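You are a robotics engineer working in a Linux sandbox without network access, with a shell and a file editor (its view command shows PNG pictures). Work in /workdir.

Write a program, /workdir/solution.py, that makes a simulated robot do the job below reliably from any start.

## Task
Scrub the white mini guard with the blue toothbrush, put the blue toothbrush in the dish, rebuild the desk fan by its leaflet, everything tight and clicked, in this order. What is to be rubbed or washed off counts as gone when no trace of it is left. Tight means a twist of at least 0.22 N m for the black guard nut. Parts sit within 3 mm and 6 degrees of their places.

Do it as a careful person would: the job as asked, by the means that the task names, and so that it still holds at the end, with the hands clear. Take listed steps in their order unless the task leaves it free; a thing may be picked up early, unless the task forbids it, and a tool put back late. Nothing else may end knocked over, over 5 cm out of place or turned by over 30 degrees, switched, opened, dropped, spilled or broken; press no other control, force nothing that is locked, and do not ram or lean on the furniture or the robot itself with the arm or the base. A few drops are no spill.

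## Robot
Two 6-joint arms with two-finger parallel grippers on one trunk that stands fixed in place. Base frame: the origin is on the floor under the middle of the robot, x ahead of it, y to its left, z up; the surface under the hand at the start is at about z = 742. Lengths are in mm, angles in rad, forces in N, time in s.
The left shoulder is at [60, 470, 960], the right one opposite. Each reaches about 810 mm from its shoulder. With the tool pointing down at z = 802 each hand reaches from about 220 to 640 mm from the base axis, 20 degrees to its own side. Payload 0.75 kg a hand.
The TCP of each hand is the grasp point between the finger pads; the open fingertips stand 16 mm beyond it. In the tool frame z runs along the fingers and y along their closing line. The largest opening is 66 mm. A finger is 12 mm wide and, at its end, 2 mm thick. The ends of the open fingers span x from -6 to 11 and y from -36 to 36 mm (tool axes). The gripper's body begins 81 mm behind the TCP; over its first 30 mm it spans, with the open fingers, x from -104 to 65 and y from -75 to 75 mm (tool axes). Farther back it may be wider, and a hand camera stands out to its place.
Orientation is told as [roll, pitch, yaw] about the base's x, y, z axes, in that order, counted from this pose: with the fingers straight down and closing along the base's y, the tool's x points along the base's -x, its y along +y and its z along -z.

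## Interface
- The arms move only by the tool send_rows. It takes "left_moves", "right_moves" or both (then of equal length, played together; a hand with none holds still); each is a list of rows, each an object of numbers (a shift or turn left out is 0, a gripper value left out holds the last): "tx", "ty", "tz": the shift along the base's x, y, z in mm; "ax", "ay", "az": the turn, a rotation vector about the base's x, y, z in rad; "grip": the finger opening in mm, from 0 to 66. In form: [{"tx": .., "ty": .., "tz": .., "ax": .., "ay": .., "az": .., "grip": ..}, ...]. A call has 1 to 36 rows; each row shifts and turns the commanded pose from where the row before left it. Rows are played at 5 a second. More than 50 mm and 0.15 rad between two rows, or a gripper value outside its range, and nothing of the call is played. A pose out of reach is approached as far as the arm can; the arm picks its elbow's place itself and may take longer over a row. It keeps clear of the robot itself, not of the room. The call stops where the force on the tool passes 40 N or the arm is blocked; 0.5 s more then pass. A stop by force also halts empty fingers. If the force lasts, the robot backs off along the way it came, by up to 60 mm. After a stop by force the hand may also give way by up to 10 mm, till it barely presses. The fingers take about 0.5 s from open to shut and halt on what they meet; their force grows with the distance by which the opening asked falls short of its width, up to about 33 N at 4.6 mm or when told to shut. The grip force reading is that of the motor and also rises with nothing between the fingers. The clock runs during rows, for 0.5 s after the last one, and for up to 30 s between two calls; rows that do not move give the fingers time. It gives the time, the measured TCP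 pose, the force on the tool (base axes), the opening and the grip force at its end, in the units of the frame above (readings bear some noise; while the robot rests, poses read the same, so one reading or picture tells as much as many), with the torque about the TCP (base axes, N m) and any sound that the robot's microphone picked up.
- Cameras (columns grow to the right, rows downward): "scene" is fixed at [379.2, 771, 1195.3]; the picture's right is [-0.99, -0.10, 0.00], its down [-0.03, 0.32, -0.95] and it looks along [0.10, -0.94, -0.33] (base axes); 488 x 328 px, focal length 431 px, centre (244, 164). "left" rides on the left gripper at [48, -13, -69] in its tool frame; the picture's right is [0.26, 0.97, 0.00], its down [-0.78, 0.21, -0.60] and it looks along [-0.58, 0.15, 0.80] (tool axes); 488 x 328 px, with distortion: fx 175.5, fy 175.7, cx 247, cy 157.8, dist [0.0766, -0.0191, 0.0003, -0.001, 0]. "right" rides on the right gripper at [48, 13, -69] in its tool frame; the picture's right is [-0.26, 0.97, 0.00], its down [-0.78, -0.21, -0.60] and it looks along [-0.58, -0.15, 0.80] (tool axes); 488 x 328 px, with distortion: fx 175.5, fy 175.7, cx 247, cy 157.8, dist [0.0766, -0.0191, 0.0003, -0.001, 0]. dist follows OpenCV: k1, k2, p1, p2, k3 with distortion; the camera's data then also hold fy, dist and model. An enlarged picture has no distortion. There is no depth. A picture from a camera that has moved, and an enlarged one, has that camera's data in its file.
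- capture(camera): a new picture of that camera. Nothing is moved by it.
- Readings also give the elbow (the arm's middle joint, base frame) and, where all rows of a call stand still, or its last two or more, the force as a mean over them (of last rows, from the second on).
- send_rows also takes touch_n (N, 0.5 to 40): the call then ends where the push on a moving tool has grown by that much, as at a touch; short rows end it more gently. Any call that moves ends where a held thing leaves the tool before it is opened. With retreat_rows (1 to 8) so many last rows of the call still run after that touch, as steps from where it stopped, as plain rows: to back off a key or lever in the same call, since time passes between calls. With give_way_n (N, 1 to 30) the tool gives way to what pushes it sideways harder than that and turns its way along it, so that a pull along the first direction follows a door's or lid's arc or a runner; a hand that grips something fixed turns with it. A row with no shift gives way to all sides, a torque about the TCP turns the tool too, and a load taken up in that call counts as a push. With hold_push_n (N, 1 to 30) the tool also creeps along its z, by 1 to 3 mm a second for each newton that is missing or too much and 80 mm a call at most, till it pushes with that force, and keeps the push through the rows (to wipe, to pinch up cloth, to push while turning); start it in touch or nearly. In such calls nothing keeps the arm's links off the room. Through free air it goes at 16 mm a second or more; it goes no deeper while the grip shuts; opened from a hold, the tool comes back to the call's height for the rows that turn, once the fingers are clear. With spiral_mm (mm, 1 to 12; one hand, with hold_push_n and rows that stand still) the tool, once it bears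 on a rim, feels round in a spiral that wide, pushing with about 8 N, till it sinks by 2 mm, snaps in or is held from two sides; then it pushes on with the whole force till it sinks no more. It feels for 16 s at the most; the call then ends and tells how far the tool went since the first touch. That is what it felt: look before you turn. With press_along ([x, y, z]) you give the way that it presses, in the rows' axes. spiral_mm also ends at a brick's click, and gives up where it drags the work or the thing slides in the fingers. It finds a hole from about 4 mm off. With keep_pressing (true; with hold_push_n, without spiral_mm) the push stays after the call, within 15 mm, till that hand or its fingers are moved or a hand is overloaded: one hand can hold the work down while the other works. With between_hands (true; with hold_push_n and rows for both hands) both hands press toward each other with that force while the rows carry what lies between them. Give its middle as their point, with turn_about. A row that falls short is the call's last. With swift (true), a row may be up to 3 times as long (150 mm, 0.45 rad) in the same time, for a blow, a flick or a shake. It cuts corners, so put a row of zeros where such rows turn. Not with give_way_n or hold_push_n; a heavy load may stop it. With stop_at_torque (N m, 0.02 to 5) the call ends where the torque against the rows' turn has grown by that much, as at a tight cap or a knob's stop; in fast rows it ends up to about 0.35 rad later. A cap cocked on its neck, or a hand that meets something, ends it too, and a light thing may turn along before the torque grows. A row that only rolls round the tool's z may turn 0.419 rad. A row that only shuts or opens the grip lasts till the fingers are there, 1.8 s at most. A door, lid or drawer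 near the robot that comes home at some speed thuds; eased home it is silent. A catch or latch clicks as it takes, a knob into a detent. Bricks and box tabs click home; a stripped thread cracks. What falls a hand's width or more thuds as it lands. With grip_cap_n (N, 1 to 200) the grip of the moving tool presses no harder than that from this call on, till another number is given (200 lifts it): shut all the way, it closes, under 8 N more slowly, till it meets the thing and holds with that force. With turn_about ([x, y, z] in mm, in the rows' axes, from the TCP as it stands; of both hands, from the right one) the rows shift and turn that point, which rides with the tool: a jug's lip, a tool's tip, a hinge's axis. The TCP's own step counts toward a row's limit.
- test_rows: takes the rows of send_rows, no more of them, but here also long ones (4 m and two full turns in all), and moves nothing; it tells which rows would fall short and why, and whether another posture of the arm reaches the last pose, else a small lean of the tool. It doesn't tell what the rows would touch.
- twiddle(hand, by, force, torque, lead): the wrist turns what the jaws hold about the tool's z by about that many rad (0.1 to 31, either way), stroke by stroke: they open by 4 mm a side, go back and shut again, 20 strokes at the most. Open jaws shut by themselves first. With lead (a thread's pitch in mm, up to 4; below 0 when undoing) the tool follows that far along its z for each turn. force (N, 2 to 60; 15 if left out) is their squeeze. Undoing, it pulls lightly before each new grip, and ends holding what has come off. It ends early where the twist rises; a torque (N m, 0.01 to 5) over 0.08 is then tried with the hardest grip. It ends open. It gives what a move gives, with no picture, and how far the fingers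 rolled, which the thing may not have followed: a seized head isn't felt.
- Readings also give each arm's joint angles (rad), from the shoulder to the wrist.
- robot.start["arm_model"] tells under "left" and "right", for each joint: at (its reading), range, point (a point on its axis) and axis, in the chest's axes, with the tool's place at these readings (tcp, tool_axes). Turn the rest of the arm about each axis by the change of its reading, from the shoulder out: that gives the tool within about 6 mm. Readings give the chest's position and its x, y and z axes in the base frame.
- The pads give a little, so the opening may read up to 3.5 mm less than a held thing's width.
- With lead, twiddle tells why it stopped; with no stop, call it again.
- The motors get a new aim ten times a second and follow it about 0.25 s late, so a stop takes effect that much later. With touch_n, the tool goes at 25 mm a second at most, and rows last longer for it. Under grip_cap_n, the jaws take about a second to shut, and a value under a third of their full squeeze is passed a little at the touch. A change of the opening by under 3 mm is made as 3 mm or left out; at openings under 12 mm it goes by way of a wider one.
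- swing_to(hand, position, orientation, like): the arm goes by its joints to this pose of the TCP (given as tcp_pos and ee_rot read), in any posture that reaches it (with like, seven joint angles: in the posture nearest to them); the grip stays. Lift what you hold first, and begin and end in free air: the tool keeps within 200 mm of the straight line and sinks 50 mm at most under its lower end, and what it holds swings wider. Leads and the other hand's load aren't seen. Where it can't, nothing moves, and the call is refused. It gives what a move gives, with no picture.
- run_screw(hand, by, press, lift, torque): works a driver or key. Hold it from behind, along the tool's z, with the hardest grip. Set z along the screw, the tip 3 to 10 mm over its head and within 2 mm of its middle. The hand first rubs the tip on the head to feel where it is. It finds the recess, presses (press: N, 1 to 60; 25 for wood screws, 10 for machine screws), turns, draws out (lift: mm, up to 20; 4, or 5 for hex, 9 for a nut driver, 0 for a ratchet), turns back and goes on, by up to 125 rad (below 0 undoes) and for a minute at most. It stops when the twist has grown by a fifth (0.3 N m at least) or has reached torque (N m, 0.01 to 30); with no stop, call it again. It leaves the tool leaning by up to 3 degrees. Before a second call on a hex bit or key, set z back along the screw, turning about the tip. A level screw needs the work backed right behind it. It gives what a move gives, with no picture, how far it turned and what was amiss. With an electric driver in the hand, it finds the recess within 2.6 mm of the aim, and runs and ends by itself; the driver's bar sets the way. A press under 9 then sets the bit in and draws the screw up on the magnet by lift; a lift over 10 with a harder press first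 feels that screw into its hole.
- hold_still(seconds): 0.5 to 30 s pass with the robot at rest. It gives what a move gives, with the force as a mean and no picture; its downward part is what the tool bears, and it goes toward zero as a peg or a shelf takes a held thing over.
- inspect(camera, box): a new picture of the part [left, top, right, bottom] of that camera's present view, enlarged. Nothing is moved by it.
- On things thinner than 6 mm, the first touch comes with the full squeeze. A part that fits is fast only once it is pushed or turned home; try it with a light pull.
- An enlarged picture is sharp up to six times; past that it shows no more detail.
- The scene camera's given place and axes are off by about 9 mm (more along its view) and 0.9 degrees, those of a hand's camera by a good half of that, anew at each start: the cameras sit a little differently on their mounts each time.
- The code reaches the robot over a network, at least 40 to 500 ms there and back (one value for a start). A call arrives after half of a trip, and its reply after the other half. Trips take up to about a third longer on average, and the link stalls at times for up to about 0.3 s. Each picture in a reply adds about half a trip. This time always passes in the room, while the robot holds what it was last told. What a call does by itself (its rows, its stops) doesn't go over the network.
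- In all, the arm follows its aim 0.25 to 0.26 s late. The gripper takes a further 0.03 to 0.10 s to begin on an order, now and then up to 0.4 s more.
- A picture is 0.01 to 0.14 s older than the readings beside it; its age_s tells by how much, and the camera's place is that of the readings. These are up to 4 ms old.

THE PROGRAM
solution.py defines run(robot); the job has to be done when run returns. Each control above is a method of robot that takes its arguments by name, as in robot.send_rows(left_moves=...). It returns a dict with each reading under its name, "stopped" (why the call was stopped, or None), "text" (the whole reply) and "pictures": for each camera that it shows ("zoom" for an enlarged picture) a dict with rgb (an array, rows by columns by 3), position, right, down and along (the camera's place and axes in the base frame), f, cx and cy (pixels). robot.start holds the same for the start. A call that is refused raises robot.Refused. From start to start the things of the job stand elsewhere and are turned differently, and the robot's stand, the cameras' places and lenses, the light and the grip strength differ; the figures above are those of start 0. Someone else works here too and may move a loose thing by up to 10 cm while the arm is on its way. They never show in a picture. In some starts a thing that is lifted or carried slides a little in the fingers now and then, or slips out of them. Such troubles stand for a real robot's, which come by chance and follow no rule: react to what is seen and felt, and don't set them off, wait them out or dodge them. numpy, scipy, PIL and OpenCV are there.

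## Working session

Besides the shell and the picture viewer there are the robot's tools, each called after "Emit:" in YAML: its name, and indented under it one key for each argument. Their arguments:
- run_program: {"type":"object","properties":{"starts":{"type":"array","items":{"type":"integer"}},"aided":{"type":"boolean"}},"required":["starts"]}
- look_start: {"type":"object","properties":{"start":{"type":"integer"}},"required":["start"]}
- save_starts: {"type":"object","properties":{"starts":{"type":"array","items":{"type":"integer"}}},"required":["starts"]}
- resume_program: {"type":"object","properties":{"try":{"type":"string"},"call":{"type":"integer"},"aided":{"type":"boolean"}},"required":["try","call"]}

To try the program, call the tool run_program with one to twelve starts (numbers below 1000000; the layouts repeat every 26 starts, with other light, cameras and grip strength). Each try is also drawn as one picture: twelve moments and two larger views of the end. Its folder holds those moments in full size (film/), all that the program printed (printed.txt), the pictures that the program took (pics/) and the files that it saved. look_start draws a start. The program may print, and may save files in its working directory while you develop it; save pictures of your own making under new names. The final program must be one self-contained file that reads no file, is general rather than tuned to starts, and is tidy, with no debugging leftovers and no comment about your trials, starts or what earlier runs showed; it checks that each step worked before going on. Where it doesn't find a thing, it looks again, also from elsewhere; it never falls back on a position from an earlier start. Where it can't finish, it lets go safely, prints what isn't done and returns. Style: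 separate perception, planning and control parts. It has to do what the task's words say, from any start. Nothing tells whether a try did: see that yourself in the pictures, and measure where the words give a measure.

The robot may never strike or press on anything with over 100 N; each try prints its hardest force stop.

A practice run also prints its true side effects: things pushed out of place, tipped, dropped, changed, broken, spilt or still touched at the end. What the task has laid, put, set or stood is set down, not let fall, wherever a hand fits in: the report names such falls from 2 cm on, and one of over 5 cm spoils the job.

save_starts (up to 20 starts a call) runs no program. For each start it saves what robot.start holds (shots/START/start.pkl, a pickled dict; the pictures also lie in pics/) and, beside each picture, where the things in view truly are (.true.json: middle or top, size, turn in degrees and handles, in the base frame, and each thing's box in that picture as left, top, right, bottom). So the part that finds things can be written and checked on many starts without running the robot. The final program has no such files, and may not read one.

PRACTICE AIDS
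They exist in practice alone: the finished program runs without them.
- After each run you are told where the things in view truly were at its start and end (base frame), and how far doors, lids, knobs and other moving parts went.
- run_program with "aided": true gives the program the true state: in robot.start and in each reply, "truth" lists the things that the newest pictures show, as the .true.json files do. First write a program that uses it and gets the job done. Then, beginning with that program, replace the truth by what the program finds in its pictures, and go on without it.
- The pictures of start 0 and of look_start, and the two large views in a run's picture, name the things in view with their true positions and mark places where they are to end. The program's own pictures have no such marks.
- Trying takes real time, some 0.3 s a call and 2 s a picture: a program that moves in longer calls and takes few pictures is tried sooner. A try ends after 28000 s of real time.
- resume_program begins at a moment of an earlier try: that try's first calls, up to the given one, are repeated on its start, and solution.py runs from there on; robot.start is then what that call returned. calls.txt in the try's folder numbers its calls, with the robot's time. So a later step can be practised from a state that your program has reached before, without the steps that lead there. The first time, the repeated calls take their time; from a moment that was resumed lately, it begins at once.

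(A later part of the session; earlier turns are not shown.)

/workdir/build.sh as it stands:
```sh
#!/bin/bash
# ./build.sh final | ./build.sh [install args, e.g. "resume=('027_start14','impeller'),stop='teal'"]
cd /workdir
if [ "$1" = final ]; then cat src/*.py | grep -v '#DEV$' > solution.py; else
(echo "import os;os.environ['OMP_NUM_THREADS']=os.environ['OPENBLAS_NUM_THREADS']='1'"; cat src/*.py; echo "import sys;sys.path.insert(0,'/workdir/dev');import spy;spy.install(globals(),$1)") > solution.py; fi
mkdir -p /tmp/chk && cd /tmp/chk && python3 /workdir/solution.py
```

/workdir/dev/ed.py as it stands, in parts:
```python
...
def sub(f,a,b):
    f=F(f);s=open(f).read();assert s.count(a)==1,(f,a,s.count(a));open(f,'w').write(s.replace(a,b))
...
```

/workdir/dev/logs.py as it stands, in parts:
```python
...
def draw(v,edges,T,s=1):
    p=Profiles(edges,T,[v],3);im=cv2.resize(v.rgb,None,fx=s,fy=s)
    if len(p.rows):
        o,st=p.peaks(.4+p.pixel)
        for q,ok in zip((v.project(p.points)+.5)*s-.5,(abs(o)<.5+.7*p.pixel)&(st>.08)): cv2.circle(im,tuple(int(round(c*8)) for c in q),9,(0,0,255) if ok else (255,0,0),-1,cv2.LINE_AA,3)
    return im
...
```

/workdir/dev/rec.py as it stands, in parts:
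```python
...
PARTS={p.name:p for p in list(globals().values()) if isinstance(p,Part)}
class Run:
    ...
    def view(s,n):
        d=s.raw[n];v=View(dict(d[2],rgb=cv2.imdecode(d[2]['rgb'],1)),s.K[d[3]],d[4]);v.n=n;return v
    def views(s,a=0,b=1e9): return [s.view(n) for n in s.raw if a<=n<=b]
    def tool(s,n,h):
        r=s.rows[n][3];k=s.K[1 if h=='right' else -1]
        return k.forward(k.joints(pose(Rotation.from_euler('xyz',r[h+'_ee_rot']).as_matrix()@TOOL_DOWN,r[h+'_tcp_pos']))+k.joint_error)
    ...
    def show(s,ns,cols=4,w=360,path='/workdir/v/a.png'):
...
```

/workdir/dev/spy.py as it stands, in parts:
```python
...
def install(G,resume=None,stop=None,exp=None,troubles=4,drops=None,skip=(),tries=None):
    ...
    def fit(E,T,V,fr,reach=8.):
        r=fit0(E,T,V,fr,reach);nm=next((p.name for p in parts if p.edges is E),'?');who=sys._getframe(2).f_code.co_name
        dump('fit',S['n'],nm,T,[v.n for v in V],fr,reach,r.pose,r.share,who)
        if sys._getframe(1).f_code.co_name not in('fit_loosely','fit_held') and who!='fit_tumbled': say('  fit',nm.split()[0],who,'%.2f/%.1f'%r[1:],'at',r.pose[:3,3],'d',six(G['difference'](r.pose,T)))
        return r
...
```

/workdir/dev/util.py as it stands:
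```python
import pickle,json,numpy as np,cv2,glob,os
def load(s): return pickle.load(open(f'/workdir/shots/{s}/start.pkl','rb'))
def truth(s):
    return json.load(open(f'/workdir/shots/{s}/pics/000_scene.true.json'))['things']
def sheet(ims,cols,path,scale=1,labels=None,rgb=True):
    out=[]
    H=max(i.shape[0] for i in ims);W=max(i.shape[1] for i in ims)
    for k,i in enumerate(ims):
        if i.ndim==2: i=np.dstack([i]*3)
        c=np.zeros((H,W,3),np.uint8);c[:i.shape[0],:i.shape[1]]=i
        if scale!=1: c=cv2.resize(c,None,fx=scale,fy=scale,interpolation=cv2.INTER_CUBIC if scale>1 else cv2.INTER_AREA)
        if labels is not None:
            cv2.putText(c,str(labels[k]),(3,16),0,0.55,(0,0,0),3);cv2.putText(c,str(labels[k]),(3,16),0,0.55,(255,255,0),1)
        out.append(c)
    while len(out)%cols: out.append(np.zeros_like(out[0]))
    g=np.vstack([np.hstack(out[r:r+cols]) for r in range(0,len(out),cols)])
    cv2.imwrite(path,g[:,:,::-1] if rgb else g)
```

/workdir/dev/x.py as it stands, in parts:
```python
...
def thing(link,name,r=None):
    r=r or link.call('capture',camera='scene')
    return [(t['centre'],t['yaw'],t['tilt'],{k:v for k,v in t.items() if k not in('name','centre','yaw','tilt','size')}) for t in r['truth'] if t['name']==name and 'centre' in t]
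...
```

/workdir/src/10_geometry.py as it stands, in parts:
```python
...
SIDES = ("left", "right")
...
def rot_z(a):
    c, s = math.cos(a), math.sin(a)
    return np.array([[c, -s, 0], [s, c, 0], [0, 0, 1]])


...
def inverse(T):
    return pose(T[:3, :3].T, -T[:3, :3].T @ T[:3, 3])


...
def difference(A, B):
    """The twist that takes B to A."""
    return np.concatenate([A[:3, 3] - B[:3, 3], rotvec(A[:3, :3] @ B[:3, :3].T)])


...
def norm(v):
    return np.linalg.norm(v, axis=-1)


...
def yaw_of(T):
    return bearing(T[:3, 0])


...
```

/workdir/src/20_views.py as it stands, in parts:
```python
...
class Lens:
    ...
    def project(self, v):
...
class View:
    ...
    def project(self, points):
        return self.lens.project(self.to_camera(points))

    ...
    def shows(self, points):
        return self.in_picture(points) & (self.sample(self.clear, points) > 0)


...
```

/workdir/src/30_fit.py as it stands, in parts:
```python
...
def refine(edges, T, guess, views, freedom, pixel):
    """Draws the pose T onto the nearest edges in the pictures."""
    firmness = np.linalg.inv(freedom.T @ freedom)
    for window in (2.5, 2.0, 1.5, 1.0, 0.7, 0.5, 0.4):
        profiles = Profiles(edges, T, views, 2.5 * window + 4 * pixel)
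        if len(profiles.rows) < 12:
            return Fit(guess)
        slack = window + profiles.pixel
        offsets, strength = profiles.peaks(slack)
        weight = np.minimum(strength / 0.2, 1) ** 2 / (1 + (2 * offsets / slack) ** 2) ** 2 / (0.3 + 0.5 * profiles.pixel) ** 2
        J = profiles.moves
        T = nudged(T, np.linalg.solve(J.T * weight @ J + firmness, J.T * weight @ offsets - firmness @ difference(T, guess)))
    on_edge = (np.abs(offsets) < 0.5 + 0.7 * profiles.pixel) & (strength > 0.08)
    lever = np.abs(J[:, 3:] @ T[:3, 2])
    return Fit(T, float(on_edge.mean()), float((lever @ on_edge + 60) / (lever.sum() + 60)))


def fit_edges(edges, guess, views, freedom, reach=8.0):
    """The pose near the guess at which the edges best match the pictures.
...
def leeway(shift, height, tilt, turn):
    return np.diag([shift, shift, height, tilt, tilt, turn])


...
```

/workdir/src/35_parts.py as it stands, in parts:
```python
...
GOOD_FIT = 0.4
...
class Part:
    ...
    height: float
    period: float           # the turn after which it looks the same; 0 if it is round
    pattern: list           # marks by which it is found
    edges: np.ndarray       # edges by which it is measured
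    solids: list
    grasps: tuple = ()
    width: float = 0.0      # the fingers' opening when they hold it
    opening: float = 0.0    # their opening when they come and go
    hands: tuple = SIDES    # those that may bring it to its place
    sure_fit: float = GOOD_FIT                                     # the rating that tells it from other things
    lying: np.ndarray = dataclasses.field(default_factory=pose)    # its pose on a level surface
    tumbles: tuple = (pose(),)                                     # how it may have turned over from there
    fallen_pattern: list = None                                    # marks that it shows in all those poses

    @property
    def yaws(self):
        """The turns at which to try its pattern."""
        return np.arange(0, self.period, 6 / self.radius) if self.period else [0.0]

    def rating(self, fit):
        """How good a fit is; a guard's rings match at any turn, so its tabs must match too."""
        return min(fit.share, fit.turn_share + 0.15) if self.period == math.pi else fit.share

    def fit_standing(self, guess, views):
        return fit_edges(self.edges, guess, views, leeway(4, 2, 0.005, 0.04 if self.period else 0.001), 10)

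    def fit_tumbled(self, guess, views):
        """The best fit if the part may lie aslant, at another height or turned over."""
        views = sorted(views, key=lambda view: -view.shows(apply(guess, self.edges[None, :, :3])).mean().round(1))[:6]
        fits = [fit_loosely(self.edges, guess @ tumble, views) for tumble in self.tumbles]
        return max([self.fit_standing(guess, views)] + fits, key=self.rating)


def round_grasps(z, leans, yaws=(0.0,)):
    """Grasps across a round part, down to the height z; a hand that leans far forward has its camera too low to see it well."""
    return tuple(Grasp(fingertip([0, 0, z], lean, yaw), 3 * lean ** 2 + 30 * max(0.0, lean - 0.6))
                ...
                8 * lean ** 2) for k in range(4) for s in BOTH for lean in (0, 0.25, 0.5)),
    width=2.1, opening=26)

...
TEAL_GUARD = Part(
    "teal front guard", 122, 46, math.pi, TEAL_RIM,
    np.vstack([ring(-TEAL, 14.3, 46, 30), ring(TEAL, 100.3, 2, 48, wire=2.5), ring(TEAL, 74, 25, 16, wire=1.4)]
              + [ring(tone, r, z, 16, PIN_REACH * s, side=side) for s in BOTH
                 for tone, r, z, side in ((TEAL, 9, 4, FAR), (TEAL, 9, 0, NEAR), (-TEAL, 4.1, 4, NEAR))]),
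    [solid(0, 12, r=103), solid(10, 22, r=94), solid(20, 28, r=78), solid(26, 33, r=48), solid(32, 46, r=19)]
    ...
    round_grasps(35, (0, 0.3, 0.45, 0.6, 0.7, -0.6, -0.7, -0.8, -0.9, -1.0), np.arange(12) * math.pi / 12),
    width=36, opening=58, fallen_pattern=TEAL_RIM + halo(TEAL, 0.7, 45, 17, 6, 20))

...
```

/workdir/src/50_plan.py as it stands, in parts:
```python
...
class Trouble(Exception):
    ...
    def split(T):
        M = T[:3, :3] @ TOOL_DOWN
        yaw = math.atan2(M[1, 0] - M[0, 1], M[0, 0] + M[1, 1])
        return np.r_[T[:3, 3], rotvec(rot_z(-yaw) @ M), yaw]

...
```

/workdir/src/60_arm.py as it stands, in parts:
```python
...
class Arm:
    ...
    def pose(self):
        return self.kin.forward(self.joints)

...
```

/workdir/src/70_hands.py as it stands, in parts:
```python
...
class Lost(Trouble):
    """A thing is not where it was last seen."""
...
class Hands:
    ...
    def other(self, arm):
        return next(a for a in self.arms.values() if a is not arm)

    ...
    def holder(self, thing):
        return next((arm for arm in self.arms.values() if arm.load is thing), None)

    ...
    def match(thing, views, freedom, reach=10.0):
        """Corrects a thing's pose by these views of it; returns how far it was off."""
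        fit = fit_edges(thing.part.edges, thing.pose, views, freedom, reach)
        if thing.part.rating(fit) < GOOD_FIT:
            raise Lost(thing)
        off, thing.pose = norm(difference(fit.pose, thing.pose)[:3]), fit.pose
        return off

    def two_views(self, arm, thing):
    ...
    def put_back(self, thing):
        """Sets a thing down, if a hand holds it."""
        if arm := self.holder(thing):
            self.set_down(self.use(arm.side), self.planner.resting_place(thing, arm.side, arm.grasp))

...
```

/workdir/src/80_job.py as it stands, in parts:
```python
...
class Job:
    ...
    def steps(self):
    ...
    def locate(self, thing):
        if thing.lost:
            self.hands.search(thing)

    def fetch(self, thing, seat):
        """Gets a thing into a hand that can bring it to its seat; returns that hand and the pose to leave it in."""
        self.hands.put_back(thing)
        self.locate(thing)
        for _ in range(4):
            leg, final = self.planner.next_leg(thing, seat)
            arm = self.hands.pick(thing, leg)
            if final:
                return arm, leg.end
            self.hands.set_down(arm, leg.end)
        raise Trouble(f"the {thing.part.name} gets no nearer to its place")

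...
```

View /workdir/v/a.png

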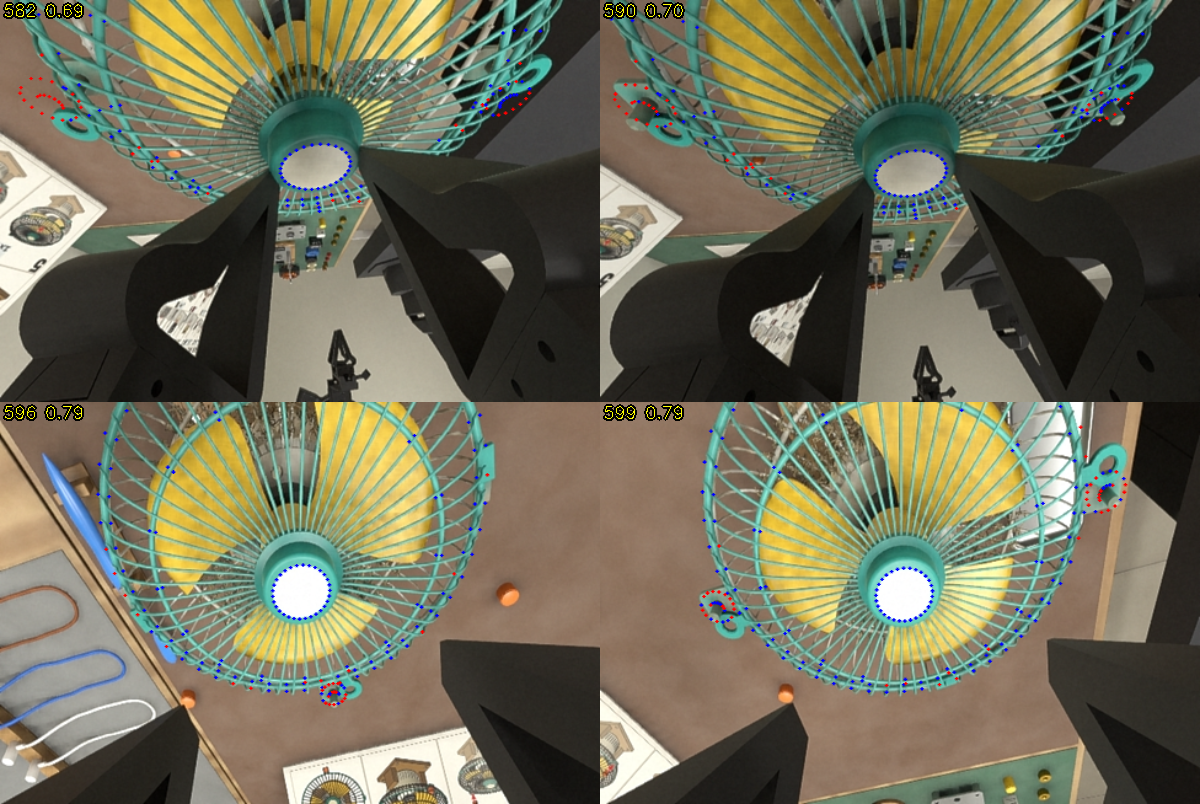

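```bash
cd /workdir/dev && cat /tmp/dry.txt | tail -28; cat S.py | head; cat > an60.py <<'E'
from rec import *
import glob
runs=[os.path.basename(r) for p in sys.argv[2:] for r in sorted(glob.glob(f'/workdir/runs/{p}*'))]
word=sys.argv[1]
for run in runs:
    try: R=Run(run)
    except Exception as e: continue
    by={}
    for f in R.fits:
        if word in f[2] and f[9] in('check_grasp','measure'): by.setdefault((f[1],f[9]),[]).append(f)
    out=[]
    for (n,who),F in by.items():
        f=max(F,key=lambda f:f[8]);P=PARTS[f[2]];V=[R.view(m) for m in f[4]]
        fr=leeway(1,1,0.01,0.03)
        fits=[fit_edges(P.edges,f[7]@pose(rot_z(t)),V,fr,5) for t in np.arange(-0.48,0.5,0.08)]
        d=[yaw_of(inverse(f[7])@x.pose) for x in fits]
        here=max([x.turn_share for x,t in zip(fits,d) if abs(t)<0.04],default=0)
        o,t=max((x.turn_share,t) for x,t in zip(fits,d) if abs(t)>=0.04)
        out.append('%s%d %.2f|%.2f@%.2f%s'%(who[0],n,here,o,t,' <<<' if o>here else ''))
    print(run[:3],run[9:],'  '.join(out[-7:]),flush=True)
E
python3 an60.py teal 056 057 058 060
```

```text
0 blR4 wwworR10 orR10 whR0 nuL11 nuR1 yeL16 yeR0 teR2 orR2 orR3  970s/14
1 whL0 blR3 wwwwworR12 orR11 whR0 nuL3 yeL3 teR11 orR5 orR3  1033s/22
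2 whL0 blR3 wwwworR12 orR11 whR1 nuL3 yeL5 teR13 orR5 orR3  993s/23
3 whL0 blR7 wwwworL22 orR11 whL0 nuL2 yeL2 teR16 orL16 orR9 orR3 {'r:white:mounttea': 2} 1065s/22
4 whL0 blR11 wwwwwhR0 nuL2 yeL1 teR21 teL2 orL19 orR9 orL6  1044s/26
5 blR4 wwwnuR37 orR10 orR11 whR0 nuR1 yeL22 yeR0 teR2 orR2 orR3 {'l:fix:scrubwhi': 2} 973s/16
6 whL0 blR3 wwwworR14 orR11 whR0 nuL3 yeL5 teR8 orR5 orR3 {'r:motor:mounttea': -1, 'r:white:mounttea': 1} 973s/14
7 whL0 blR4 wwworR15 orR17 whR0 nuL9 nuR1 yeL32 yeR1 teR12 orR3 orR3  1038s/21
8 whL0 blR3 wwwworR10 orR26 whR0 nuL5 yeL6 teR1 orR2 orR3 {'r:motor:clearsma': 1} 993s/15
9 whL0 blR3 wwwworR12 orR11 whL0 nuL3 yeL5 teR11 orR5 orR3  992s/21
10 whL0 blR4 wwworR10 whR0 nuL10 nuR1 yeL17 yeR0 teR2 orL9 orR2 orR3  1013s/14
11 whL0 blR3 wwwwnuR22 orR11 whL0 nuR1 yeL6 teR1 orL11 orR2 orR3  1029s/16
12 whL0 blR3 wwwworR14 orL17 whL2 nuL3 yeL4 teR11 orR5 orR3  1012s/20
13 blR3 wwwworR10 orR10 whR1 nuL5 yeL6 teR1 orR2 orR3  957s/14
14 whL0 blR3 wworR13 orR13 whR1 nuL9 nuR1 yeL14 yeR0 teR2 orR2 orR3  966s/15
15 whL0 blR3 wwworR10 whL0 nuL5 yeL6 teR1 orR2 orL10 orR3  971s/15
16 blR3 wwwnuR22 orR10 whR0 nuR1 yeL6 teR1 orR2 orR7  910s/13
17 whL0 blR16 wwwwwworL21 orR13 whR0 nuL2 yeL2 teR15 orL16 orR9 orR3 {'r:white:mounttea': 2} 1129s/26
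18 blR3 wwworR10 orR10 whR0 nuL10 nuR1 yeL18 yeR1 teR2 orR2 orR3  978s/17
19 whL0 blR3 wwwworR10 whR0 nuL3 yeL4 teR11 orL16 orR4 orR3  997s/21
20 blR3 wwworR26 whR0 nuL5 yeL6 teR1 orL9 orR2 orR3 {'r:motor:clearsma': 3} 928s/16
21 whL0 blR4 wwwworL44 whR0 nuL3 yeL5 teR11 orL15 orR5 orL8  1021s/22
22 whL0 blR3 wwwnuR22 orR10 whR0 nuR1 yeL13 yeR0 teR1 orL10 orR2 orR3  994s/16
23 whL0 blR3 wwwworR12 orR11 whL1 nuL3 yeL3 teR11 orR5 orR3  995s/20
24 whL0 blR4 wwwworL15 whL0 nuL3 yeL5 teR11 orL12 orR5 orR3  1029s/20
25 whL0 blR3 wwwworR12 orR12 whR0 nuL3 yeL5 teR9 orR5 orR3  990s/13
import os
os.environ.setdefault('OMP_NUM_THREADS','1');os.environ.setdefault('OPENBLAS_NUM_THREADS','1')
import glob as _g
for _f in sorted(_g.glob('/workdir/src/*.py')): exec(compile(open(_f).read(),_f,'exec'),globals())
np.set_printoptions(precision=2,suppress=True,linewidth=200)
cv2.setNumThreads(1)
056 104 c693 0.75|0.99@-0.48 <<<  c701 0.56|0.99@-0.48 <<<  m710 0.55|0.16@0.11
056 105 c825 0.49|1.00@-0.32 <<<  c833 0.74|1.00@-0.24 <<<  m842 0.63|0.26@-0.10
056 106 c997 0.86|0.43@-0.11  c1005 0.62|0.36@-0.11  m1014 0.66|0.24@-0.10
056 107 c756 0.69|0.42@-0.25  c766 0.61|0.50@-0.14  m777 0.66|0.29@-0.10
056 108 c657 0.88|0.30@0.41  c688 0.68|0.99@-0.40 <<<  c696 0.73|1.00@-0.24 <<<  m707 0.64|0.23@-0.09
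056 109 c827 0.75|1.00@-0.26 <<<  c834 0.61|1.00@-0.32 <<<  m843 0.66|0.25@-0.07
056 111 
056 121 c777 0.91|0.34@0.11  c809 0.58|0.96@-0.40 <<<
057 110 m914 0.63|0.21@-0.08
057 113 m934 0.70|0.24@0.08
057 114 m764 0.71|0.27@-0.07
057 115 m752 0.73|0.24@0.07
057 116 m815 0.85|0.29@-0.11
057 117 m798 0.77|0.27@0.08
057 118 m807 0.78|0.32@-0.07
057 137 m748 0.58|0.22@-0.07
058 119 m643 0.61|0.24@0.08
058 120 m806 0.72|0.27@0.11
058 122 m730 0.59|0.23@0.07
058 123 m778 0.72|0.29@-0.11
058 126 m876 0.65|0.29@-0.07
058 127 m696 0.58|0.28@0.07
058 128 m863 0.86|0.26@-0.07
058 129 m737 0.75|0.25@0.08
058 136 m825 0.67|0.26@-0.10
060 130 
060 131 
060 132 m704 0.88|0.29@-0.11
060 133 
060 138 m734 0.91|0.25@-0.11
060 141 m599 0.46|0.91@0.11 <<<
```

```bash
cd /workdir/dev && cat ed.py && cat > /tmp/e.py <<'E'
from ed import *
sub(30,"float((lever @ on_edge + 60) / (lever.sum() + 60)))","float((lever @ on_edge + 80) / (lever.sum() + 200)))")
E
python3 - < /tmp/e.py; sed -i "s/('check_grasp','measure')/('check_grasp','measure','w')/" an60.py; python3 an60.py teal 056 057 058 060
```

```text
import glob
def F(k): return glob.glob(f'/workdir/src/{k}*.py')[0] if str(k).isdigit() else '/workdir/'+k
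def sub(f,a,b):
    f=F(f);s=open(f).read();assert s.count(a)==1,(f,a,s.count(a));open(f,'w').write(s.replace(a,b))
def span(f,a,b,new):
    f=F(f);s=open(f).read();i=s.index(a);j=s.index(b,i) if b else len(s);open(f,'w').write(s[:i]+new+s[j:])
056 104 c693 0.72|0.40@-0.48  c701 0.53|0.49@-0.34  m710 0.54|0.16@0.11
056 105 c825 0.45|0.61@-0.18 <<<  c833 0.68|0.55@-0.11  m842 0.62|0.26@-0.10
056 106 c997 0.80|0.41@-0.11  c1005 0.58|0.35@-0.11  m1014 0.65|0.23@-0.10
056 107 c756 0.64|0.40@-0.25  c766 0.57|0.47@-0.14  m777 0.65|0.29@-0.10
056 108 c657 0.82|0.29@0.41  c688 0.59|0.72@-0.08 <<<  c696 0.64|0.60@0.10  m707 0.63|0.22@-0.09
056 109 c827 0.72|0.54@-0.26  c834 0.59|0.50@-0.26  m843 0.65|0.25@-0.07
056 111 
056 121 c777 0.85|0.33@0.11  c809 0.53|0.50@0.09
057 110 w853 0.68|0.40@0.08  w900 0.81|0.46@0.48  w905 0.59|0.46@0.48  m914 0.62|0.20@-0.08
057 113 w917 0.73|0.73@-0.31  w925 0.72|0.57@-0.12  m934 0.68|0.24@0.08
057 114 w747 0.82|0.72@-0.12  w755 0.60|0.63@-0.11 <<<  m764 0.69|0.27@-0.07
057 115 w734 0.69|0.54@0.44  w743 0.63|0.61@0.43  m752 0.71|0.24@0.07
057 116 w799 0.65|0.71@-0.05 <<<  w806 0.43|0.73@-0.20 <<<  m815 0.83|0.28@-0.11
057 117 w781 0.59|0.40@-0.40  w789 0.66|0.41@0.08  m798 0.75|0.26@0.08
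057 118 w788 0.90|0.28@0.11  w798 0.78|0.26@-0.07  m807 0.76|0.31@-0.07
057 137 w731 0.78|0.30@0.12  w739 0.57|0.28@-0.10  m748 0.57|0.21@-0.07
058 119 w626 0.71|0.48@-0.11  w634 0.53|0.48@-0.32  m643 0.59|0.24@0.08
058 120 w789 0.84|0.73@-0.51  w797 0.55|0.64@-0.52 <<<  m806 0.70|0.26@0.11
058 122 w714 0.59|0.43@-0.33  w721 0.49|0.40@-0.34  m730 0.57|0.23@0.07
058 123 w751 0.49|0.69@0.44 <<<  w759 0.73|0.65@-0.34  w762 0.77|0.65@-0.48  w769 0.63|0.74@-0.33 <<<  m778 0.71|0.29@-0.11
058 126 w860 0.66|0.57@-0.11  w867 0.52|0.57@-0.07 <<<  m876 0.64|0.29@-0.07
058 127 w674 0.48|0.55@-0.09 <<<  w687 0.48|0.69@-0.06 <<<  m696 0.56|0.27@0.07
058 128 w849 0.59|0.71@-0.11 <<<  w854 0.59|0.66@0.12 <<<  m863 0.84|0.26@-0.07
058 129 w719 0.74|0.35@0.31  w728 0.61|0.39@0.12  m737 0.73|0.25@0.08
058 136 w806 0.90|0.25@-0.11  w816 0.79|0.24@-0.10  m825 0.65|0.25@-0.10
060 130 
060 131 
060 132 w691 0.85|0.41@-0.11  w695 0.67|0.34@-0.11  m704 0.86|0.28@-0.11
060 133 
060 138 w718 0.76|0.52@0.45  w725 0.69|0.54@0.45  m734 0.89|0.25@-0.11
060 141 w582 0.38|0.85@0.12 <<<  w590 0.40|0.67@0.11 <<<  m599 0.45|0.89@0.11 <<<
```

```bash
cd /workdir/dev && W=500 C=3 python3 - <<'E'
from rec import *
ims=[];L=[]
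for run,n in (('057_start116',799),('058_start127',674),('058_start128',849),('058_start123',751),('057_start113',917),('057_start114',747)):
    R=Run(run);F=[f for f in R.fits if f[1]==n];f=max(F,key=lambda f:f[8]);v=R.view(f[4][0])
    ims.append(draw(v,TEAL_GUARD.edges,f[7],520/v.rgb.shape[1]));L.append(run[9:]+' %d'%n);print(v.rgb.shape)
sheet(ims,3,'/workdir/v/a.png',labels=L)
E
```

```text
(327, 488, 3)
(327, 488, 3)
(327, 488, 3)
(327, 488, 3)
(327, 488, 3)
(327, 488, 3)
```

View /workdir/v/a.png

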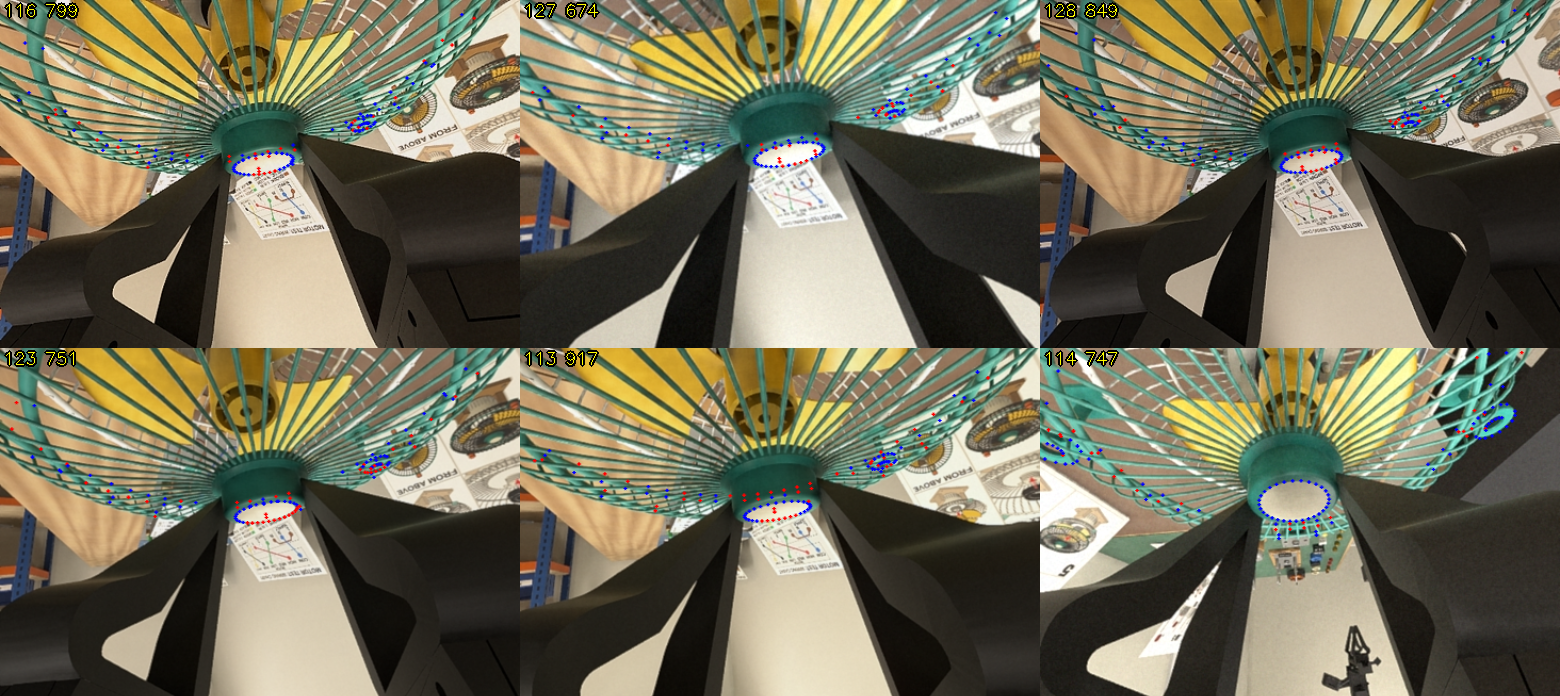

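```bash
cd /workdir/dev && cat > an61.py <<'E'
from rec import *
import glob
runs=[os.path.basename(r) for p in sys.argv[2:] for r in sorted(glob.glob(f'/workdir/runs/{p}*'))]
word=sys.argv[1];S={}
for run in runs:
    R=Run(run)
    for f in R.fits:
        if word in f[2] and f[9] in('pick','take','measure','look_for_dust'):
            P=PARTS[f[2]];V=[R.view(m) for m in f[4]]
            a=fit_edges(P.edges,f[3],V,f[5],f[6])
            fits=[fit_edges(P.edges,a.pose@pose(rot_z(t)),V,leeway(1,.5,.005,.03),5) for t in np.arange(-0.45,0.5,0.1)]
            o,t=max([(x.turn_share,yaw_of(inverse(a.pose)@x.pose)) for x in fits if abs(yaw_of(inverse(a.pose)@x.pose))>0.04],default=(0,0))
            if a.share>.4: S.setdefault(f[9],[]).append((a.turn_share,o,o-a.turn_share))
            if o>a.turn_share+.05 and a.share>.4: print(run,f[1],f[9],'%.2f %.2f|%.2f@%.2f'%(a.share,a.turn_share,o,t),flush=True)
for k,v in S.items(): print(k,len(v),*[np.percentile(np.array(v)[:,i],[0,5,50,95,100]) for i in range(3)])
E
(python3 an61.py teal 056 057 058 060 > /tmp/a.txt &) ; python3 an61.py white 057 058 060; cat /tmp/a.txt
```

```text
058_start136 287 take 0.83 0.34|0.54@0.24
pick 115 [0.6 0.6 0.7 1.  1. ] [0.2 0.2 0.4 0.5 0.6] [-0.7 -0.6 -0.4 -0.2 -0.1]
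take 115 [0.3 0.6 0.7 0.9 1. ] [0.3 0.3 0.4 0.5 0.7] [-0.6 -0.6 -0.4 -0.2  0.2]
look_for_dust 101 [0.7 0.7 0.9 1.  1. ] [0.1 0.2 0.3 0.5 0.6] [-0.7 -0.7 -0.6 -0.4 -0.3]
measure 66 [0.7 0.7 0.9 0.9 0.9] [0.2 0.3 0.3 0.4 0.5] [-0.7 -0.6 -0.5 -0.4 -0.3]
056_start105 810 take 0.73 0.54|0.70@0.07
057_start116 780 pick 0.82 0.58|0.66@-0.09
058_start123 739 take 0.64 0.40|0.59@0.11
058_start128 836 pick 0.81 0.44|0.54@-0.20
058_start128 839 take 0.70 0.55|0.63@0.25
060_start141 599 measure 0.79 0.45|0.87@0.11
pick 34 [0.4 0.5 0.8 0.9 0.9] [0.2 0.2 0.3 0.6 0.7] [-0.7 -0.7 -0.5  0.1  0.1]
take 34 [0.4 0.5 0.7 0.9 0.9] [0.2 0.3 0.4 0.6 0.7] [-0.7 -0.6 -0.4  0.1  0.2]
measure 26 [0.5 0.5 0.7 0.9 0.9] [0.1 0.2 0.2 0.3 0.9] [-0.6 -0.6 -0.4 -0.4  0.4]
```

```bash
cd /workdir/dev && cat > /tmp/e.py <<'E'
from ed import *
sub(35,'''    def rating(self, fit):
        """How good a fit is; a guard's rings match at any turn, so its tabs must match too."""
        return min(fit.share, fit.turn_share + 0.15) if self.period == math.pi else fit.share

    def fit_standing(self, guess, views):
        return fit_edges(self.edges, guess, views, leeway(4, 2, 0.005, 0.04 if self.period else 0.001), 10)
''','''    def rating(self, fit):
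        """How good a fit is; a guard's rings match at any turn, so its tabs must match too."""
        return min(fit.share, fit.turn_share + 0.15) if self.has_tabs else fit.share

    def fit_near(self, guess, views, freedom, reach=10.0):
        """The best fit near a guess, or at another turn if a guard's tabs clearly match better there."""
        fit = fit_edges(self.edges, guess, views, freedom, reach)
        if not self.has_tabs or fit.share < GOOD_FIT:
            return fit
        turned = max((fit_edges(self.edges, fit.pose @ pose(rot_z(turn)), views, leeway(1, 0.5, 0.005, 0.03), 5)
                      for turn in np.arange(-0.45, 0.5, 0.1)), key=lambda other: other.turn_share)
        return turned if turned.turn_share > fit.turn_share + 0.26 / len(views) else fit

    def fit_standing(self, guess, views):
        return self.fit_near(guess, views, leeway(4, 2, 0.005, 0.04 if self.period else 0.001))
''')
sub(35,'''    hands: tuple = SIDES    # those that may bring it to its place
''','''    hands: tuple = SIDES    # those that may bring it to its place
    has_tabs: bool = False  # whether only two tabs on its rim show its turn
''')
sub(35,"    width=2.1, opening=26)","    width=2.1, opening=26, has_tabs=True)")
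sub(35,"    width=36, opening=58, fallen","    width=36, opening=58, has_tabs=True, fallen")
sub(70,'''        """Corrects a thing's pose by these views of it; returns how far it was off."""
        fit = fit_edges(thing.part.edges, thing.pose, views, freedom, reach)
        if thing.part.rating(fit) < GOOD_FIT:
            raise Lost(thing)
        off, thing.pose = norm(difference(fit.pose, thing.pose)[:3]), fit.pose
        return off
''','''        """Corrects a thing's pose by these views of it."""
        fit = thing.part.fit_near(thing.pose, views, freedom, reach)
        if thing.part.rating(fit) < GOOD_FIT:
            raise Lost(thing)
        thing.pose = fit.pose
''')
sub(80,'''        self.hands.put_back(thing)
        self.locate(thing)
        for _ in range(4):
''','''        if self.hands.holder(thing):
            self.hands.put_back(thing)
            thing.lost = True
        self.locate(thing)
        for _ in range(4):
''')
sub('dev/spy.py',"who=sys._getframe(2).f_code.co_name\n","who=next(x.name for x in traceback.extract_stack()[-2::-1] if x.name not in('fit_near','match','fit_standing','fit_loosely','fit_held','<genexpr>','<listcomp>'))\n        if sys._getframe(1).f_code.co_name=='<genexpr>': return r\n")
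E
python3 - < /tmp/e.py; grep -n "\.match(" ../src/*.py | cut -c1-140; grep -n "fit_edges\|match" dry.py | head; cd ..; sed -n '/^492 /,/^600 /p' runs/060_start131/trace.txt | cut -c1-170 | head -30; cat dev/an50.py
```

```text
../src/70_hands.py:129:        self.match(thing, self.two_views(arm, thing), freedom)
../src/70_hands.py:193:        self.match(thing, [self.glance(arm, thing)], freedom, 6)
../src/70_hands.py:219:        self.match(thing, [self.glance(arm, thing)], leeway(5, 0.5, 0.005, turn), 13)
../src/80_job.py:129:            self.hands.match(guard, [self.hands.glance(arm, guard)], leeway(5, 0.5, 0.02, 0.08), 16)
../src/80_job.py:177:        self.hands.match(dish, [self.hands.glance(arm, dish)], leeway(4, 0.5, 0.003, 0.03))
32:M.say=lambda *a:0;M.fit_edges=lambda E,T,*a:Fit(raised(T,2.4*(sys._getframe(3).f_code.co_name=='confirm' and E is not NUT.edges)),1.,1.)
492 678 ** send_rows TEST DROP: the held thing left the tool None
492 678 !! Trying to click the impeller on: the left hand was stopped: TEST DROP: the held thing left the tool.
492 678 recover
494 680 search
594 783 !! Trying to click the impeller on: the yellow impeller can't be found.
594 783 recover
596 807 search
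692 902 !! Trying to click the impeller on: the yellow impeller can't be found.
692 902 recover
694 925 search
790 1019 !! Trying to click the impeller on: the yellow impeller can't be found.
790 1019 ===== clear the hands cpu 135
790 1019 !! Not done: click the impeller on; mount the teal guard; click the far rim cap on; click the near rim cap on
"""re-find test on logged searches"""
from rec import *
import time
ims=[];L=[]
for run,n,i,ck in [('054_start79',95,4,'050_start79'),('050_start81',185,4,0),('050_start82',751,2,0),('050_start85',807,2,0),('050_start79',763,2,0),('050_start99',257,1,0),('050_start99',843,2,0),('046_start59',251,4,0)]:
    if len(sys.argv)>1 and i!=int(sys.argv[1]): continue
    R=Run(run);b=Run(ck).bench('scrub') if ck else R.bench('scrub');th=b.things[i]
    ns=[m for m in R.raw if m>n]
    V=[R.view(m) for m in ns[:10]];wide,nar=V[::2],V[1::2]
    c=np.mean([v.on_level([[244,164]],742)[0] for v in nar],0)
    for mode in (0,1):
        area=c[:2]+np.array([[-140],[140]])
        if mode:
            V=[R.view(m) for m in ns[10:66]];wide=[v for v in V if v.lens.dist is not None];nar=[v for v in V if v.lens.dist is None];area=b.motor.pose[:2,3]+MAT+[[-60],[60]]
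            if len(wide)<25: break
        t=time.time();T=b.find_again(th,wide,nar,area)
        if T is None: print(run,mode,None,'%.0fs'%(time.time()-t));continue
        f=th.part.fit_tumbled(T,nar)
        print(run,mode,T[:3,3],'yaw %.2f roll %.2f tilt %.2f rate %.2f score %.2f %.0fs'%(yaw_of(T),roll_of(T),tilt_of(T),th.part.rating(f),home_in(th.part.fallen_pattern or th.part.pattern,T@inverse(th.part.lying),wide)[0],time.time()-t))
```

```bash
cd /workdir/dev; python3 - <<'E'
from rec import *
R=Run('060_start131');ns=[m for m in R.raw if m>492][:10]
R.show([ns[1],ns[4],ns[5],ns[7]],cols=2,w=500)
E
```

```text
(no output)
```

View /workdir/v/a.png

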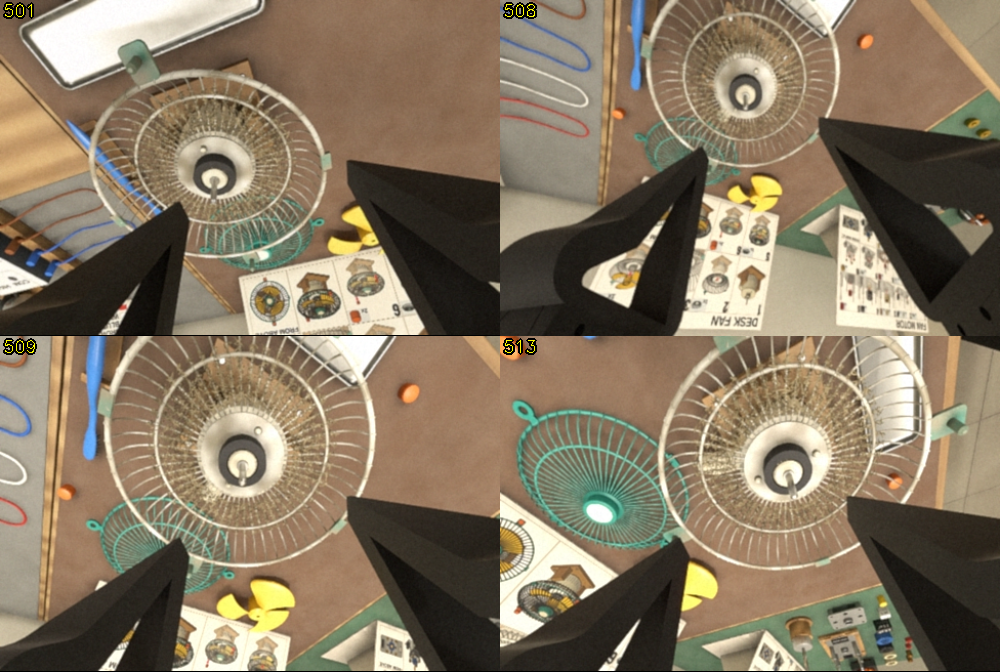

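```bash
cd /workdir/dev && grep -n "^4[789][0-9] " ../runs/060_start131/trace.txt | cut -c1-150; python3 - <<'E'
from rec import *
R=Run('060_start131');V=[v for v in R.views(515,594) if v.lens.dist is None]
print(R.tool(492,'left')[:3,3])
p=np.array([714,89,762.]);V=[v for v in V if v.shows(p[None,None]+np.array([[[0,0,0],[60,0,0],[0,60,0],[0,-60,0]]])).all()];V.sort(key=lambda v:norm(v.eye-p))
ims=[]
for v in V[:4]:
    c=v.project(p).astype(int);im=np.pad(v.rgb,((60,60),(60,60),(0,0)))[c[1]:c[1]+120,c[0]:c[0]+120];ims.append(cv2.resize(im,(330,330),interpolation=cv2.INTER_CUBIC))
sheet(ims,4,'/workdir/v/a.png')
E
```

```text
108:476 652   fit white measure 0.84/0.9 at [453.5 -94.1 836. ] d 0.4 2.6 0.3 /0 1 -3
109:476 652 ===== click the impeller on cpu 45
110:476 652 pick yellow impeller left cost 5 lean 0.70 [646.2 180.8 740.6] -> [453.7 -94.4 855.2]
111:483 664   fit yellow pick 0.99/1.0 at [645.7 179.6 740.4] d -0.5 -1.3 -0.1 /-1 0 0
112:486 666   fit yellow take 0.99/1.0 at [645.9 179.5 740.5] d 0.2 -0.1 0.1 /-0 -0 0
113:488 669   settle 1 -0.1 0.2 0.3 /-2 -0 2
114:489 670   took 34.8
115:490 671 fit_on
116:492 678 ** send_rows TEST DROP: the held thing left the tool None
117:492 678 !! Trying to click the impeller on: the left hand was stopped: TEST DROP: the held thing left the tool.
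118:492 678 recover
119:494 680 search
[485.7 -40.8 952.9]
```

View /workdir/v/a.png

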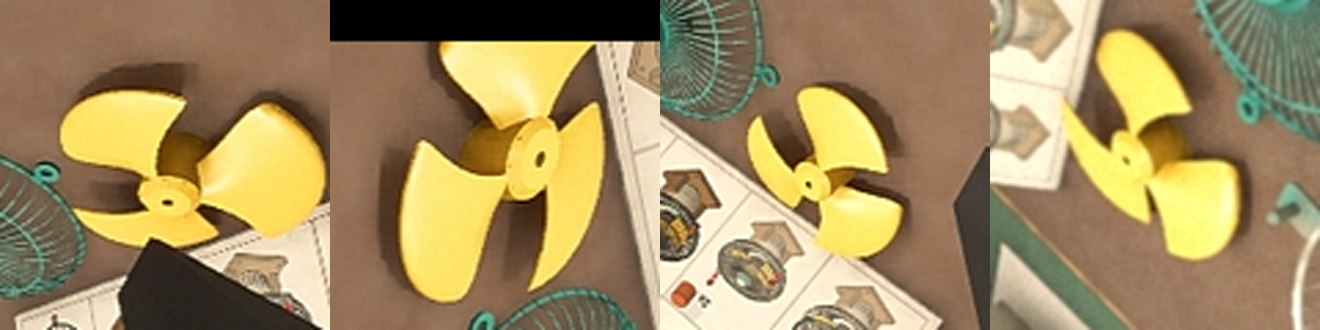

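```bash
cd /workdir && cat > dev/e2.py <<'E'
st=job.steps();job.steps=lambda:[("mount the teal guard", job.mount_teal_guard)]+st
job.run()
E
./build.sh "resume=('060_start141','far rim'),exp='e2.py'"; sed -n '598,601p' runs/060_start141/calls.txt | cut -c1-100
```

```text
598 824.1 s swing_to
599 824.2 s inspect
600 830.5 s send_rows
601 831.3 s swing_to
```

Emit:
resume_program:
  try: "060_start141"
  call: 599

```text
start 141: the program ran to its end; ended at 1049 s after 183 calls; force stops 0; side effects: none; picture: runs/061_start141/film.png
truly, at the start (base frame, mm): blue toothbrush middle [430.0, -298.0, 759.0], turned 179.0 degrees; white mini guard middle [377.0, 119.0, 769.0], turned -90.0 degrees; dish top [275.0, -171.0, 746.0], turned -90.0 degrees; teal front guard middle [625.0, -161.0, 765.0], turned -180.0 degrees; black guard nut middle [471.0, -24.0, 749.0], turned 179.0 degrees; yellow impeller middle [629.0, 151.0, 762.0], turned 106.0 degrees; orange rim cap middle [558.0, 32.0, 750.0], turned 113.0 degrees; orange rim cap middle [369.0, -60.0, 750.0], turned 166.0 degrees; yellow shaft cap middle [318.0, 301.0, 753.0], turned 90.0 degrees; brass thumb nut middle [265.0, 300.0, 749.0], turned 90.0 degrees; front motor shield middle [400.0, 331.0, 756.0], turned -90.0 degrees; dish middle [275.0, -171.0, 748.0], turned -90.0 degrees; white thermal fuse middle [318.0, 356.0, 754.0], turned -90.0 degrees; rotor middle [515.0, 321.0, 820.0], turned 90.0 degrees; brass thumb nut middle [265.0, 352.0, 749.0], turned 90.0 degrees; drilled block middle [515.0, 321.0, 764.0], turned 90.0 degrees
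truly, at the end (base frame, mm): blue toothbrush middle [430.0, -298.0, 759.0], turned 179.0 degrees; white mini guard middle [395.0, -146.0, 864.0], turned -90.0 degrees; dish top [275.0, -171.0, 746.0], turned -90.0 degrees; teal front guard middle [395.0, -146.0, 898.0], turned -90.0 degrees; black guard nut middle [395.0, -146.0, 846.0], turned 54.0 degrees; yellow impeller middle [397.0, -142.0, 877.0], turned 103.0 degrees; orange rim cap middle [508.0, -145.0, 887.0], turned 34.0 degrees; orange rim cap middle [282.0, -146.0, 887.0], turned 119.0 degrees; black capacitor middle [327.0, 418.0, 757.0], turned -90.0 degrees; blue bearing cover middle [330.0, 504.0, 754.0], turned 90.0 degrees; brass thumb nut middle [265.0, 456.0, 749.0], turned 90.0 degrees; brass thumb nut middle [265.0, 404.0, 749.0], turned 90.0 degrees; white thermal fuse middle [318.0, 356.0, 754.0], turned -90.0 degrees; brass thumb nut middle [265.0, 352.0, 749.0], turned 90.0 degrees; rear motor frame middle [440.0, 516.0, 796.0], turned -90.0 degrees; front motor shield middle [400.0, 331.0, 756.0], turned -90.0 degrees
```

```bash
cd /workdir && cut -c1-150 runs/061_start141/trace.txt | head -30; echo; grep -B9 -A6 "^216 262 \*\*\|^586 773 \*\*" runs/060_start138/trace.txt | cut -c1-150
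```

```text
599 0 cal 0.00 [   4.3   -5.1   -3.4  -10.8   20.6 -104.6   -0.4    0.9    2.5] [ -4.6  -8.6   5.1  10.6  12.7 -21.2  -0.4  -6.5  -4.7]
602 827 ===== mount the teal guard cpu 1
608 836   fit teal measure 0.78/0.5 at [ 393.  -145.7  877.1] d -0.1 0.2 -0.1 /0 1 0
608 836 !! Trying to mount the teal guard: the teal front guard does not sit in its place.
608 836 recover
610 838 pick teal front guard right cost 0 lean 0.00 [ 393.  -145.7  876.9] -> [ 392.9 -145.8  876.9]
614 842   fit teal pick 0.94/0.7 at [ 393.2 -146.   877.7] d 0.2 -0.3 0.7 /1 -1 -2
616 844   fit teal take 0.81/0.4 at [ 393.  -146.2  877.5] d -0.2 -0.2 -0.1 /-2 1 -0
620 848   settle 3 -0.2 -0.5 -0.5 /-2 3 -1
621 850   took 36.2
622 851 fit_on
624 853 ** send_rows stopped in row 1 (right hand): the held thing left the tool; the commanded pose is now the measured one None
624 853 !! Trying to mount the teal guard: the right hand was stopped: stopped in row 1 (right hand): the held thing left the tool; the commanded pose
624 853 recover
626 854 search
655 892    examined teal front guard 0.91 [ 387.9 -143.2  877. ] yaw 0.19 roll 0.00 tilt 0.00
655 892 pick teal front guard right cost 0 lean 0.00 [ 387.9 -143.2  877. ] -> [ 392.9 -145.8  876.9]
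659 899   fit teal pick 0.90/0.9 at [ 387.7 -143.4  877.4] d -0.2 -0.2 0.4 /-1 1 3
661 901   fit teal take 0.84/0.9 at [ 387.2 -143.1  877.4] d -0.5 0.3 -0.0 /1 2 -2
664 905   settle 2 0.2 -0.2 -1.3 /-2 -0 -2
665 906   took 36.5
666 907 fit_on
671 911   held teal 0.92 at [ 393.  -145.   907.8] d 0.4 0.2 0.5 /5 -6 7
673 914   settle 1 -0.1 -0.0 -1.0 /-3 -1 -3
675 916   descend True -0.2 -0.1 0.8 /1 -2 4 [2.1, 1.0, 5.5]
676 916   held teal 0.92 at [ 392.7 -145.9  877.6] d -0.1 -0.1 -0.1 /-1 -1 4
676 916   relax release [ 394.9 -146.9  927.4] [2.1, 1.0, 5.5] 0.03
685 928   fit teal measure 0.89/0.9 at [ 392.7 -146.2  877. ] d 0.0 -0.3 -0.6 /-4 2 -13
685 928 ===== click the far rim cap on cpu 11
685 928 pick orange rim cap left cost 12 lean 0.45 [555.7  32.4 744.8] -> [338.2  41.5 744.1]

187 228 set_down
193 236   held orange 0.94 at [ 558.4 -310.6  764.5] d 0.1 0.1 0.3 /-4 7 0
197 240   relax release [ 558.5 -310.3  761.4] [-1.2, -1.3, 2.2] 0.01
200 244 pick orange rim cap right cost 11 lean 0.15 [ 486.3 -182.9  740.3] -> [254.8   9.6 741.2]
204 251   fit orange pick 1.00/1.0 at [ 485.9 -183.1  740.2] d -0.3 -0.2 -0.1 /-1 -1 0
207 253   fit orange take 1.00/1.0 at [ 485.7 -182.6  740.1] d -0.3 0.5 -0.1 /-0 -0 -0
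213 258   settle 5 1.0 -0.5 0.2 /-3 -4 -2
214 260   took 14.7
215 261 set_down
216 262 ** send_rows stopped in row 6 (right hand): the held thing left the tool; the commanded pose is now the measured one None
216 262 !! Trying to clear the small parts from round the motor: the right hand was stopped: stopped in row 6 (right hand): the held thing left the to
216 262 recover
219 266 search
249 301    examined orange rim cap 1.00 [ 485.5 -183.7  739.6] yaw -0.00 roll -0.00 tilt 0.00
249 301 pick orange rim cap right cost 11 lean 0.15 [ 485.5 -183.7  739.6] -> [254.8   9.6 741.2]
253 310   fit orange pick 1.00/1.0 at [ 485.3 -183.7  739.5] d -0.1 -0.0 -0.0 /-1 -0 -0
--
541 718 recover
543 720 search
575 761    examined yellow impeller 1.00 [565.4  61.5 739.9] yaw -0.07 roll -0.00 tilt 0.00
575 761 pick yellow impeller left cost 6 lean 0.70 [565.4  61.5 739.9] -> [ 389.8 -144.7  854.7]
579 764   fit yellow pick 0.99/1.0 at [565.7  61.  739.5] d 0.3 -0.5 -0.3 /0 2 0
581 766   fit yellow take 0.98/1.0 at [565.8  61.2 739.5] d 0.1 0.1 -0.0 /-0 0 0
583 768   settle 1 0.2 -0.2 1.1 /-6 -2 5
584 770   took 34.5
585 771 fit_on
586 773 ** send_rows stopped in row 7 (left hand): the held thing left the tool; the commanded pose is now the measured one None
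586 773 !! Trying to click the impeller on: the left hand was stopped: stopped in row 7 (left hand): the held thing left the tool; the commanded pose 
586 773 recover
589 776 search
619 812    examined yellow impeller 0.99 [565.5  61.3 739.6] yaw -0.12 roll 0.02 tilt 0.03
619 812 pick yellow impeller left cost 6 lean 0.70 [565.5  61.3 739.6] -> [ 389.8 -144.7  854.7]
623 819   fit yellow pick 0.98/1.0 at [566.7  60.  739.5] d 1.2 -1.3 -0.2 /0 1 0
```

```bash
cd /workdir/dev; grep -h "examined \(black\|orange\)" ../runs/060_start132/trace.txt ../runs/060_start141/trace.txt | cut -c1-120; python3 - <<'E'
from rec import *
import re
ims=[];L=[]
for run in('060_start132',):
    R=Run(run)
    for l in open(f'/workdir/runs/{run}/trace.txt'):
        if 'examined' in l and float(l.split()[-1])>.2:
            n=int(l.split()[0]);ns=[m for m in R.raw if m<=n][-2:]
            for m in ns: v=R.view(m);ims.append(cv2.resize(v.rgb,(250,250)));L.append(str(m))
sheet(ims,4,'/workdir/v/a.png',labels=L)
E
```

```text
118 144    examined orange rim cap 1.00 [ 507.3 -188.   740. ] yaw -0.00 roll -0.00 tilt 0.00
186 227    examined orange rim cap 0.66 [ 509.3 -136.1  740. ] yaw -0.02 roll 0.18 tilt 0.31
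338 420    examined black guard nut 0.69 [645.  288.5 739.2] yaw -0.08 roll 0.23 tilt 0.58
374 462    examined black guard nut 0.74 [644.8 286.8 738.8] yaw 0.07 roll -0.24 tilt 0.58
878 1167    examined orange rim cap 0.74 [ 591.5 -280.7  740.5] yaw -0.01 roll -0.05 tilt 0.35
128 158    examined black guard nut 0.76 [253.5  -1.  742.7] yaw 0.03 roll -0.09 tilt 0.33
165 210    examined orange rim cap 0.99 [418.9 -54.9 744. ] yaw -0.00 roll 0.00 tilt 0.00
648 883    examined orange rim cap 0.99 [515.4  33.5 743.9] yaw 0.00 roll -0.00 tilt 0.00
```

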